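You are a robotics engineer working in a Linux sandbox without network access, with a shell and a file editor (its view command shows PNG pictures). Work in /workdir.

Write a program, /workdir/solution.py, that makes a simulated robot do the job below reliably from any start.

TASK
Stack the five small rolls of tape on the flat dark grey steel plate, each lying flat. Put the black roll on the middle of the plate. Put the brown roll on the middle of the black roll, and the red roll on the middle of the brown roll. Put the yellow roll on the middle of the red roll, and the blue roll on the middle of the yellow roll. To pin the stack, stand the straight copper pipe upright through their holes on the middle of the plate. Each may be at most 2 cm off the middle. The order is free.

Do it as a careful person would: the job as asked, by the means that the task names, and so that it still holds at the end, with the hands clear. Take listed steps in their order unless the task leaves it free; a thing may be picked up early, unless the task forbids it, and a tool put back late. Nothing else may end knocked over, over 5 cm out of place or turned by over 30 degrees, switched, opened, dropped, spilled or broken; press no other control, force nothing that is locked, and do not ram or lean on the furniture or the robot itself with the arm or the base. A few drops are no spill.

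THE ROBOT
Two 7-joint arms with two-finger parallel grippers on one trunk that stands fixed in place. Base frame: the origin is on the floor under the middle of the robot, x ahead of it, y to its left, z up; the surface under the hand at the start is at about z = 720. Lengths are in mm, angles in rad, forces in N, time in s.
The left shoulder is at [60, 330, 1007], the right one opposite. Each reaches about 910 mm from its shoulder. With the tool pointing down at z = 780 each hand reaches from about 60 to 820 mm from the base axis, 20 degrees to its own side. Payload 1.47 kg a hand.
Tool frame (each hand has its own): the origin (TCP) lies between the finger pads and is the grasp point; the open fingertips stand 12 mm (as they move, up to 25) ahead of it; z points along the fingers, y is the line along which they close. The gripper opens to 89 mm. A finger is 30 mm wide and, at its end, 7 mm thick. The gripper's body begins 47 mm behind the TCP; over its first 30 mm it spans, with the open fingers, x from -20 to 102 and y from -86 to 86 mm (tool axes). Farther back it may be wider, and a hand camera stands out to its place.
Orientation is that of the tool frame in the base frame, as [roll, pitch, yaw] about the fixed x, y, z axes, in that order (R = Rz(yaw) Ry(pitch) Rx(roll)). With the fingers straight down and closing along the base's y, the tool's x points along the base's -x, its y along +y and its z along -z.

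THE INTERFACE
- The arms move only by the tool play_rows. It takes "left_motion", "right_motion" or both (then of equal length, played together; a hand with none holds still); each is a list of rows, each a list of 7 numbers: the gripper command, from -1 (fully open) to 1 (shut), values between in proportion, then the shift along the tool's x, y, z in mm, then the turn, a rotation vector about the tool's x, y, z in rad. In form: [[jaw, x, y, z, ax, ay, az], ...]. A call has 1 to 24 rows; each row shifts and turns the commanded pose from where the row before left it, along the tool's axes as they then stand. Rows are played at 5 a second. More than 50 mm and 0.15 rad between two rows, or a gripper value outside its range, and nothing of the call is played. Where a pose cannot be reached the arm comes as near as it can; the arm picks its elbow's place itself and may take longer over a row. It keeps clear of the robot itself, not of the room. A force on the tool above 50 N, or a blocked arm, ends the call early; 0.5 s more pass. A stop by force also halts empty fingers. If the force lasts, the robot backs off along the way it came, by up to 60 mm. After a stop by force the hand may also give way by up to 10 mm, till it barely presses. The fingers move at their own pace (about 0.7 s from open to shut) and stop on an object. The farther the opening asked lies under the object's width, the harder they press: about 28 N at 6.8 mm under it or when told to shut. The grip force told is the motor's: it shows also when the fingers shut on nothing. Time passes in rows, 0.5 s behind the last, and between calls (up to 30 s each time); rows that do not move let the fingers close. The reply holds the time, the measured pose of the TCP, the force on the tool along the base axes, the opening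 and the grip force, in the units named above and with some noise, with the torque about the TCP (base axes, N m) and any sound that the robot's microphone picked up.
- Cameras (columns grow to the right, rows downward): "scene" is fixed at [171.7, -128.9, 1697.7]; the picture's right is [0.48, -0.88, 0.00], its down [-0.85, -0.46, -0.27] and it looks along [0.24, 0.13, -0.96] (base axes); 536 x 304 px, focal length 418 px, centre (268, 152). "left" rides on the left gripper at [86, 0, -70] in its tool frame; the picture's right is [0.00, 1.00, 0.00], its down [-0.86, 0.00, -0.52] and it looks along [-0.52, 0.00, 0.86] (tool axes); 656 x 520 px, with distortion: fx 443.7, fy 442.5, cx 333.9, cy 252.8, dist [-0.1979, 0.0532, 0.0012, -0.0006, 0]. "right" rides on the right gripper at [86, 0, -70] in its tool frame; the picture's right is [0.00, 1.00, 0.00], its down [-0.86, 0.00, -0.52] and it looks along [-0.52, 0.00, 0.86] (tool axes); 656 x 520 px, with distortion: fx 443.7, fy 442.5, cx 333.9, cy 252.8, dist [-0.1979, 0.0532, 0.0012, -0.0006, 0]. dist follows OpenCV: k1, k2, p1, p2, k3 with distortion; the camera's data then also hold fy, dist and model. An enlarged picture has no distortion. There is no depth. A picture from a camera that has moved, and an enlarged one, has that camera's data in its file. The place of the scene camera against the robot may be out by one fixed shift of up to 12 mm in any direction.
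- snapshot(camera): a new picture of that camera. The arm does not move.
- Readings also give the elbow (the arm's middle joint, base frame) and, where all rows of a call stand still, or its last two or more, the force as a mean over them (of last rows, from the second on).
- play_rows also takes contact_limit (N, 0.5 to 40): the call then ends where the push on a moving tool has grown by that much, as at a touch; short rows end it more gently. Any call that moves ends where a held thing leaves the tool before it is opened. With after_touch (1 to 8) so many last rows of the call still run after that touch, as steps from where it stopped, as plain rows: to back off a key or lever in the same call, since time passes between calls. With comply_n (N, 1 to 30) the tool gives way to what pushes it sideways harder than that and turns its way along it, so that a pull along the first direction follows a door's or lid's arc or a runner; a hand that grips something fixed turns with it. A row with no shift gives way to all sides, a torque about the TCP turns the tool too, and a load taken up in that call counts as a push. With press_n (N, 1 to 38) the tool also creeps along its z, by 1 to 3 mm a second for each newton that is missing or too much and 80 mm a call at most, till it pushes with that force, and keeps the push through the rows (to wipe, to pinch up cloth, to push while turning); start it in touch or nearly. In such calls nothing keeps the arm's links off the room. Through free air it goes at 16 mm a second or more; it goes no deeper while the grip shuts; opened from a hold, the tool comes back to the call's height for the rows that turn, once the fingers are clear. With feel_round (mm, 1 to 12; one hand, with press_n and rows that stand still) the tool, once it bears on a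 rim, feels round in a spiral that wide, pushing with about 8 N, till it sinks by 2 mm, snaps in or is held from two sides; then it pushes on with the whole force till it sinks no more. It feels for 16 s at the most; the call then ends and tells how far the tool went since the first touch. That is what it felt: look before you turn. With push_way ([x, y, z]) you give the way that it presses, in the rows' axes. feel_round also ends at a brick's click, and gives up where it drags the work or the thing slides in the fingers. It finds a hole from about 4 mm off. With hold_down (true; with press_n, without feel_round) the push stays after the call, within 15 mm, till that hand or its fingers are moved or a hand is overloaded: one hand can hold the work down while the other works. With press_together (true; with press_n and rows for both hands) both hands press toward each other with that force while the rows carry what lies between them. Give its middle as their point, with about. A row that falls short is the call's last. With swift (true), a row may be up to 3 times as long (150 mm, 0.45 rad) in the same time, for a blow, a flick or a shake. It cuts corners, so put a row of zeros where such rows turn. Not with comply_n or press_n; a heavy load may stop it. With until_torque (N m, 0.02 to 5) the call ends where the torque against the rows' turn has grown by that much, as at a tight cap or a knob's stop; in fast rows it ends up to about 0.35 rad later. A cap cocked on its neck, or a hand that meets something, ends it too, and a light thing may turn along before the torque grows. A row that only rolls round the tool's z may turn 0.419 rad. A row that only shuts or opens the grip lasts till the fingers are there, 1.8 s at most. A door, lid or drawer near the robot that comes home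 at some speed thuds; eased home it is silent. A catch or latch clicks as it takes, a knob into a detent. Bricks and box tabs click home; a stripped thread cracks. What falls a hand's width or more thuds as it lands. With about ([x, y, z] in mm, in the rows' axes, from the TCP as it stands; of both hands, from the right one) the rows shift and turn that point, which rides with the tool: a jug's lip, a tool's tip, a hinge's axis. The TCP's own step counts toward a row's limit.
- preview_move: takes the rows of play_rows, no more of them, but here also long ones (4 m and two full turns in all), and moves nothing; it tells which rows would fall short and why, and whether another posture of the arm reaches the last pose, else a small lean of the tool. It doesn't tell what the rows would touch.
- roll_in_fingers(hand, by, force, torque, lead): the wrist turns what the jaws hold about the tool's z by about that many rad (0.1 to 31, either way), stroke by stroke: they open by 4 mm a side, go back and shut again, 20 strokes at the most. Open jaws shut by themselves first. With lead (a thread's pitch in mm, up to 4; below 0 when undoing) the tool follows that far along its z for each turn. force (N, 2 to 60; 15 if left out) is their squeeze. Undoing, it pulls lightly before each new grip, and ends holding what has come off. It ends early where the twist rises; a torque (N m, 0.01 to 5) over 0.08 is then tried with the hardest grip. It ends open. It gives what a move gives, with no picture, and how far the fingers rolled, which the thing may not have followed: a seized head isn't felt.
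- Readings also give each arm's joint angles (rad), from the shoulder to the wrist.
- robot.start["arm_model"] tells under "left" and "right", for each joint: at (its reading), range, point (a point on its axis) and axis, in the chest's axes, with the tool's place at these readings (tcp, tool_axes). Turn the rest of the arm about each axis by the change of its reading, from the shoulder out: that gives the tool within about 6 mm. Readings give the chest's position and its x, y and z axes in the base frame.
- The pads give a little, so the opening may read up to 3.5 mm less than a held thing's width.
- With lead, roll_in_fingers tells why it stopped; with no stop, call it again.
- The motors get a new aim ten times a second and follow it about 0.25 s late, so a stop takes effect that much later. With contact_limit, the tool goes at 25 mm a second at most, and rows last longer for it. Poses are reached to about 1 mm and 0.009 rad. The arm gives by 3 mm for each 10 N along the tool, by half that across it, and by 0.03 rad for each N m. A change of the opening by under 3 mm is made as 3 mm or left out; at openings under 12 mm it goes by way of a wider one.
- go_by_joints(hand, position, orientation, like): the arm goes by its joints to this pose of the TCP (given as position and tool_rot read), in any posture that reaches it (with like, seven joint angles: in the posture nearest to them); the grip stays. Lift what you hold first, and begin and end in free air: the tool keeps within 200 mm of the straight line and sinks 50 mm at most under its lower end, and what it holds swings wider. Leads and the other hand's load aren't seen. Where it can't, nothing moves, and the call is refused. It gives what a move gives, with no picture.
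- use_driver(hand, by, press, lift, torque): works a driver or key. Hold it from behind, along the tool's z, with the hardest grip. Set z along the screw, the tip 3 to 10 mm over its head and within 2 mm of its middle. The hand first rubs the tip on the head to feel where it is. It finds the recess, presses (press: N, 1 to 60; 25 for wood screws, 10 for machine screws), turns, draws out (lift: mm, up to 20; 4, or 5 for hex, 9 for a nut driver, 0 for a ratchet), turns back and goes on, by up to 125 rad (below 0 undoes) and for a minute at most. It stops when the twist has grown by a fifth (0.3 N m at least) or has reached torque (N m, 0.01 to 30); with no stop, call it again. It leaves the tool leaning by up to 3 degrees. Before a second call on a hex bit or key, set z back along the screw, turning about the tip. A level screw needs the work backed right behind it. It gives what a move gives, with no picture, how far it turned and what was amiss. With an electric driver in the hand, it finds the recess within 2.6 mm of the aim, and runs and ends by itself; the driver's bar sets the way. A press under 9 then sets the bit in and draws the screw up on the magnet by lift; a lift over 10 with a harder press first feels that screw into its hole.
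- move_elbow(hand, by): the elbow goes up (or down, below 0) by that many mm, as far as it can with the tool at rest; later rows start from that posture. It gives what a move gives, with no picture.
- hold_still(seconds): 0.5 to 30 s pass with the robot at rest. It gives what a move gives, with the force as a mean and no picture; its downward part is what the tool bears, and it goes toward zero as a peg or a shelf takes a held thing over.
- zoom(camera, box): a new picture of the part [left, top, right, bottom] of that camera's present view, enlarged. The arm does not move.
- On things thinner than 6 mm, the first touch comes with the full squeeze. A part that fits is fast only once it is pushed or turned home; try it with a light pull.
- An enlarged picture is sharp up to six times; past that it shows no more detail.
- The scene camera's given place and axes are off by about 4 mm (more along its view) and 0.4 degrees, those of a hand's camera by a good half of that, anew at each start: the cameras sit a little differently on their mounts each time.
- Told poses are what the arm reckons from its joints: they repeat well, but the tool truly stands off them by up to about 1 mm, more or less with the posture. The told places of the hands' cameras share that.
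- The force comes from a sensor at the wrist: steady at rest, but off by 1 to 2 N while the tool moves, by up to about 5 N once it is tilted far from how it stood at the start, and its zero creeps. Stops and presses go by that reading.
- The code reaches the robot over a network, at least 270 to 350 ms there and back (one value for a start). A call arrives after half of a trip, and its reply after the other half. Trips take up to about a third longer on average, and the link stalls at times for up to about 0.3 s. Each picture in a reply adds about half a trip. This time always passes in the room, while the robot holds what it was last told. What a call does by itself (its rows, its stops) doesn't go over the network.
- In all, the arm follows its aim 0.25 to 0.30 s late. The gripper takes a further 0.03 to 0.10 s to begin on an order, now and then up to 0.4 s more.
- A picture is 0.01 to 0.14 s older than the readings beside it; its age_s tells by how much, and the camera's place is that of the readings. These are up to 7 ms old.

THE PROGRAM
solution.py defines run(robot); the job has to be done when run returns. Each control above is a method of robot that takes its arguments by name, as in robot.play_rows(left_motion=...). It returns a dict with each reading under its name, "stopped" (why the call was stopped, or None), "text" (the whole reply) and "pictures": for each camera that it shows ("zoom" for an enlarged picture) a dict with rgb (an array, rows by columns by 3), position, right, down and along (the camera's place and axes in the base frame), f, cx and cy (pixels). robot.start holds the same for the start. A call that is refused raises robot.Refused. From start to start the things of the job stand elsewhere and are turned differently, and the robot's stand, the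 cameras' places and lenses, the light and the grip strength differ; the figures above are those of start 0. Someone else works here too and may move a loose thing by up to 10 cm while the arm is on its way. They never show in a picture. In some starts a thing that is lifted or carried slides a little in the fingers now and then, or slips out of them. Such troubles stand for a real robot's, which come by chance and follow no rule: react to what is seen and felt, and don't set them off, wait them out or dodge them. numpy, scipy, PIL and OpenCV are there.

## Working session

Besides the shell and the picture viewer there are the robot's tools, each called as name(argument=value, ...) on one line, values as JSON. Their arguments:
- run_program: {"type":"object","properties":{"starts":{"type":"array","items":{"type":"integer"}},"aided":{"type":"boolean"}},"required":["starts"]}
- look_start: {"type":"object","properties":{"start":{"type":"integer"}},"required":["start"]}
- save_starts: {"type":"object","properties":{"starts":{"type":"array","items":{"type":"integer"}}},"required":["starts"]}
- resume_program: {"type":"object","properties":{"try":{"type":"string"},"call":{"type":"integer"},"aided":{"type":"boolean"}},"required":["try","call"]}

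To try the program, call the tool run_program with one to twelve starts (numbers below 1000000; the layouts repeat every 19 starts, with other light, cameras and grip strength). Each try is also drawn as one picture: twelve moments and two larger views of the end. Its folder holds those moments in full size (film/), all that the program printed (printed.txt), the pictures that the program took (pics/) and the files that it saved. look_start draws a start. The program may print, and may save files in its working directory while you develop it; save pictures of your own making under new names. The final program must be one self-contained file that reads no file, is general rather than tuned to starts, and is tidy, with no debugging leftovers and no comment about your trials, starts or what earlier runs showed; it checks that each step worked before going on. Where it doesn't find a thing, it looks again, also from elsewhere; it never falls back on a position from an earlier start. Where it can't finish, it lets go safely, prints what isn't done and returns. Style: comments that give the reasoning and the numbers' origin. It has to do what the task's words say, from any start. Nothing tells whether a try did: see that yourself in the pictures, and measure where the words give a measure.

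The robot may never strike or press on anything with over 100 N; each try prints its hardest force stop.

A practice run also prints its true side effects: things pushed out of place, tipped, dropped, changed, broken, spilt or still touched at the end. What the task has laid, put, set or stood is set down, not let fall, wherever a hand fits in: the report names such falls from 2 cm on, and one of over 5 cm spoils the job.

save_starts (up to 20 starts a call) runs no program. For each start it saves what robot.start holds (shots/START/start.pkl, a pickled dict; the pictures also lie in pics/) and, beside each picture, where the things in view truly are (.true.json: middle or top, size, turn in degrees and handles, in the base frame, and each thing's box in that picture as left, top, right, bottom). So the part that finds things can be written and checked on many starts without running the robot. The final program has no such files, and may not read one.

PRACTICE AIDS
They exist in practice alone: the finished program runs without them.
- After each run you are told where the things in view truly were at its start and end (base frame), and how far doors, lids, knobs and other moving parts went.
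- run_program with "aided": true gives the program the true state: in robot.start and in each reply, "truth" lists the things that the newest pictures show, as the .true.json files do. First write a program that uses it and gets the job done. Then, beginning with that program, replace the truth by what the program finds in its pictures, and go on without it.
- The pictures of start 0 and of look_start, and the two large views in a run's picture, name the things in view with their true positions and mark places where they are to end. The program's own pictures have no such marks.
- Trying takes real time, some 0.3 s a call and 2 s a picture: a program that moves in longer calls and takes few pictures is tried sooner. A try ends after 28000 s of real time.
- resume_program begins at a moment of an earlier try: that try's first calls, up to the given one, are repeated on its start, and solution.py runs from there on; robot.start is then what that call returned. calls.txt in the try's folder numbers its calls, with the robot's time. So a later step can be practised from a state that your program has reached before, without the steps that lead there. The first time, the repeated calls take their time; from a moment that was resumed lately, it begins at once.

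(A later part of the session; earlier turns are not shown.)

```bash
cd /workdir && md5sum solution.py && wc -l solution.py && python3 -m py_compile solution.py && echo compiled && grep -nE "open\(|pickle|imwrite|\.save\(|truth|TODO|DEBUG|debug" solution.py; grep -nE "^(import|from) " solution.py; ls -dt */ | head -20
```

```text
8387fafccc4e3ce9aaad267b5548cd5e  solution.py
2000 solution.py
compiled
15:import itertools
17:import cv2
18:import numpy as np
19:from scipy import ndimage
20:from scipy.optimize import least_squares
21:from scipy.spatial import cKDTree
22:from scipy.spatial.transform import Rotation as Rot
__pycache__/
pics/
runs/
src_027/
src_016/
src_015/
shots/
src_012/
src_009/
src_006/
src/
start0/
```

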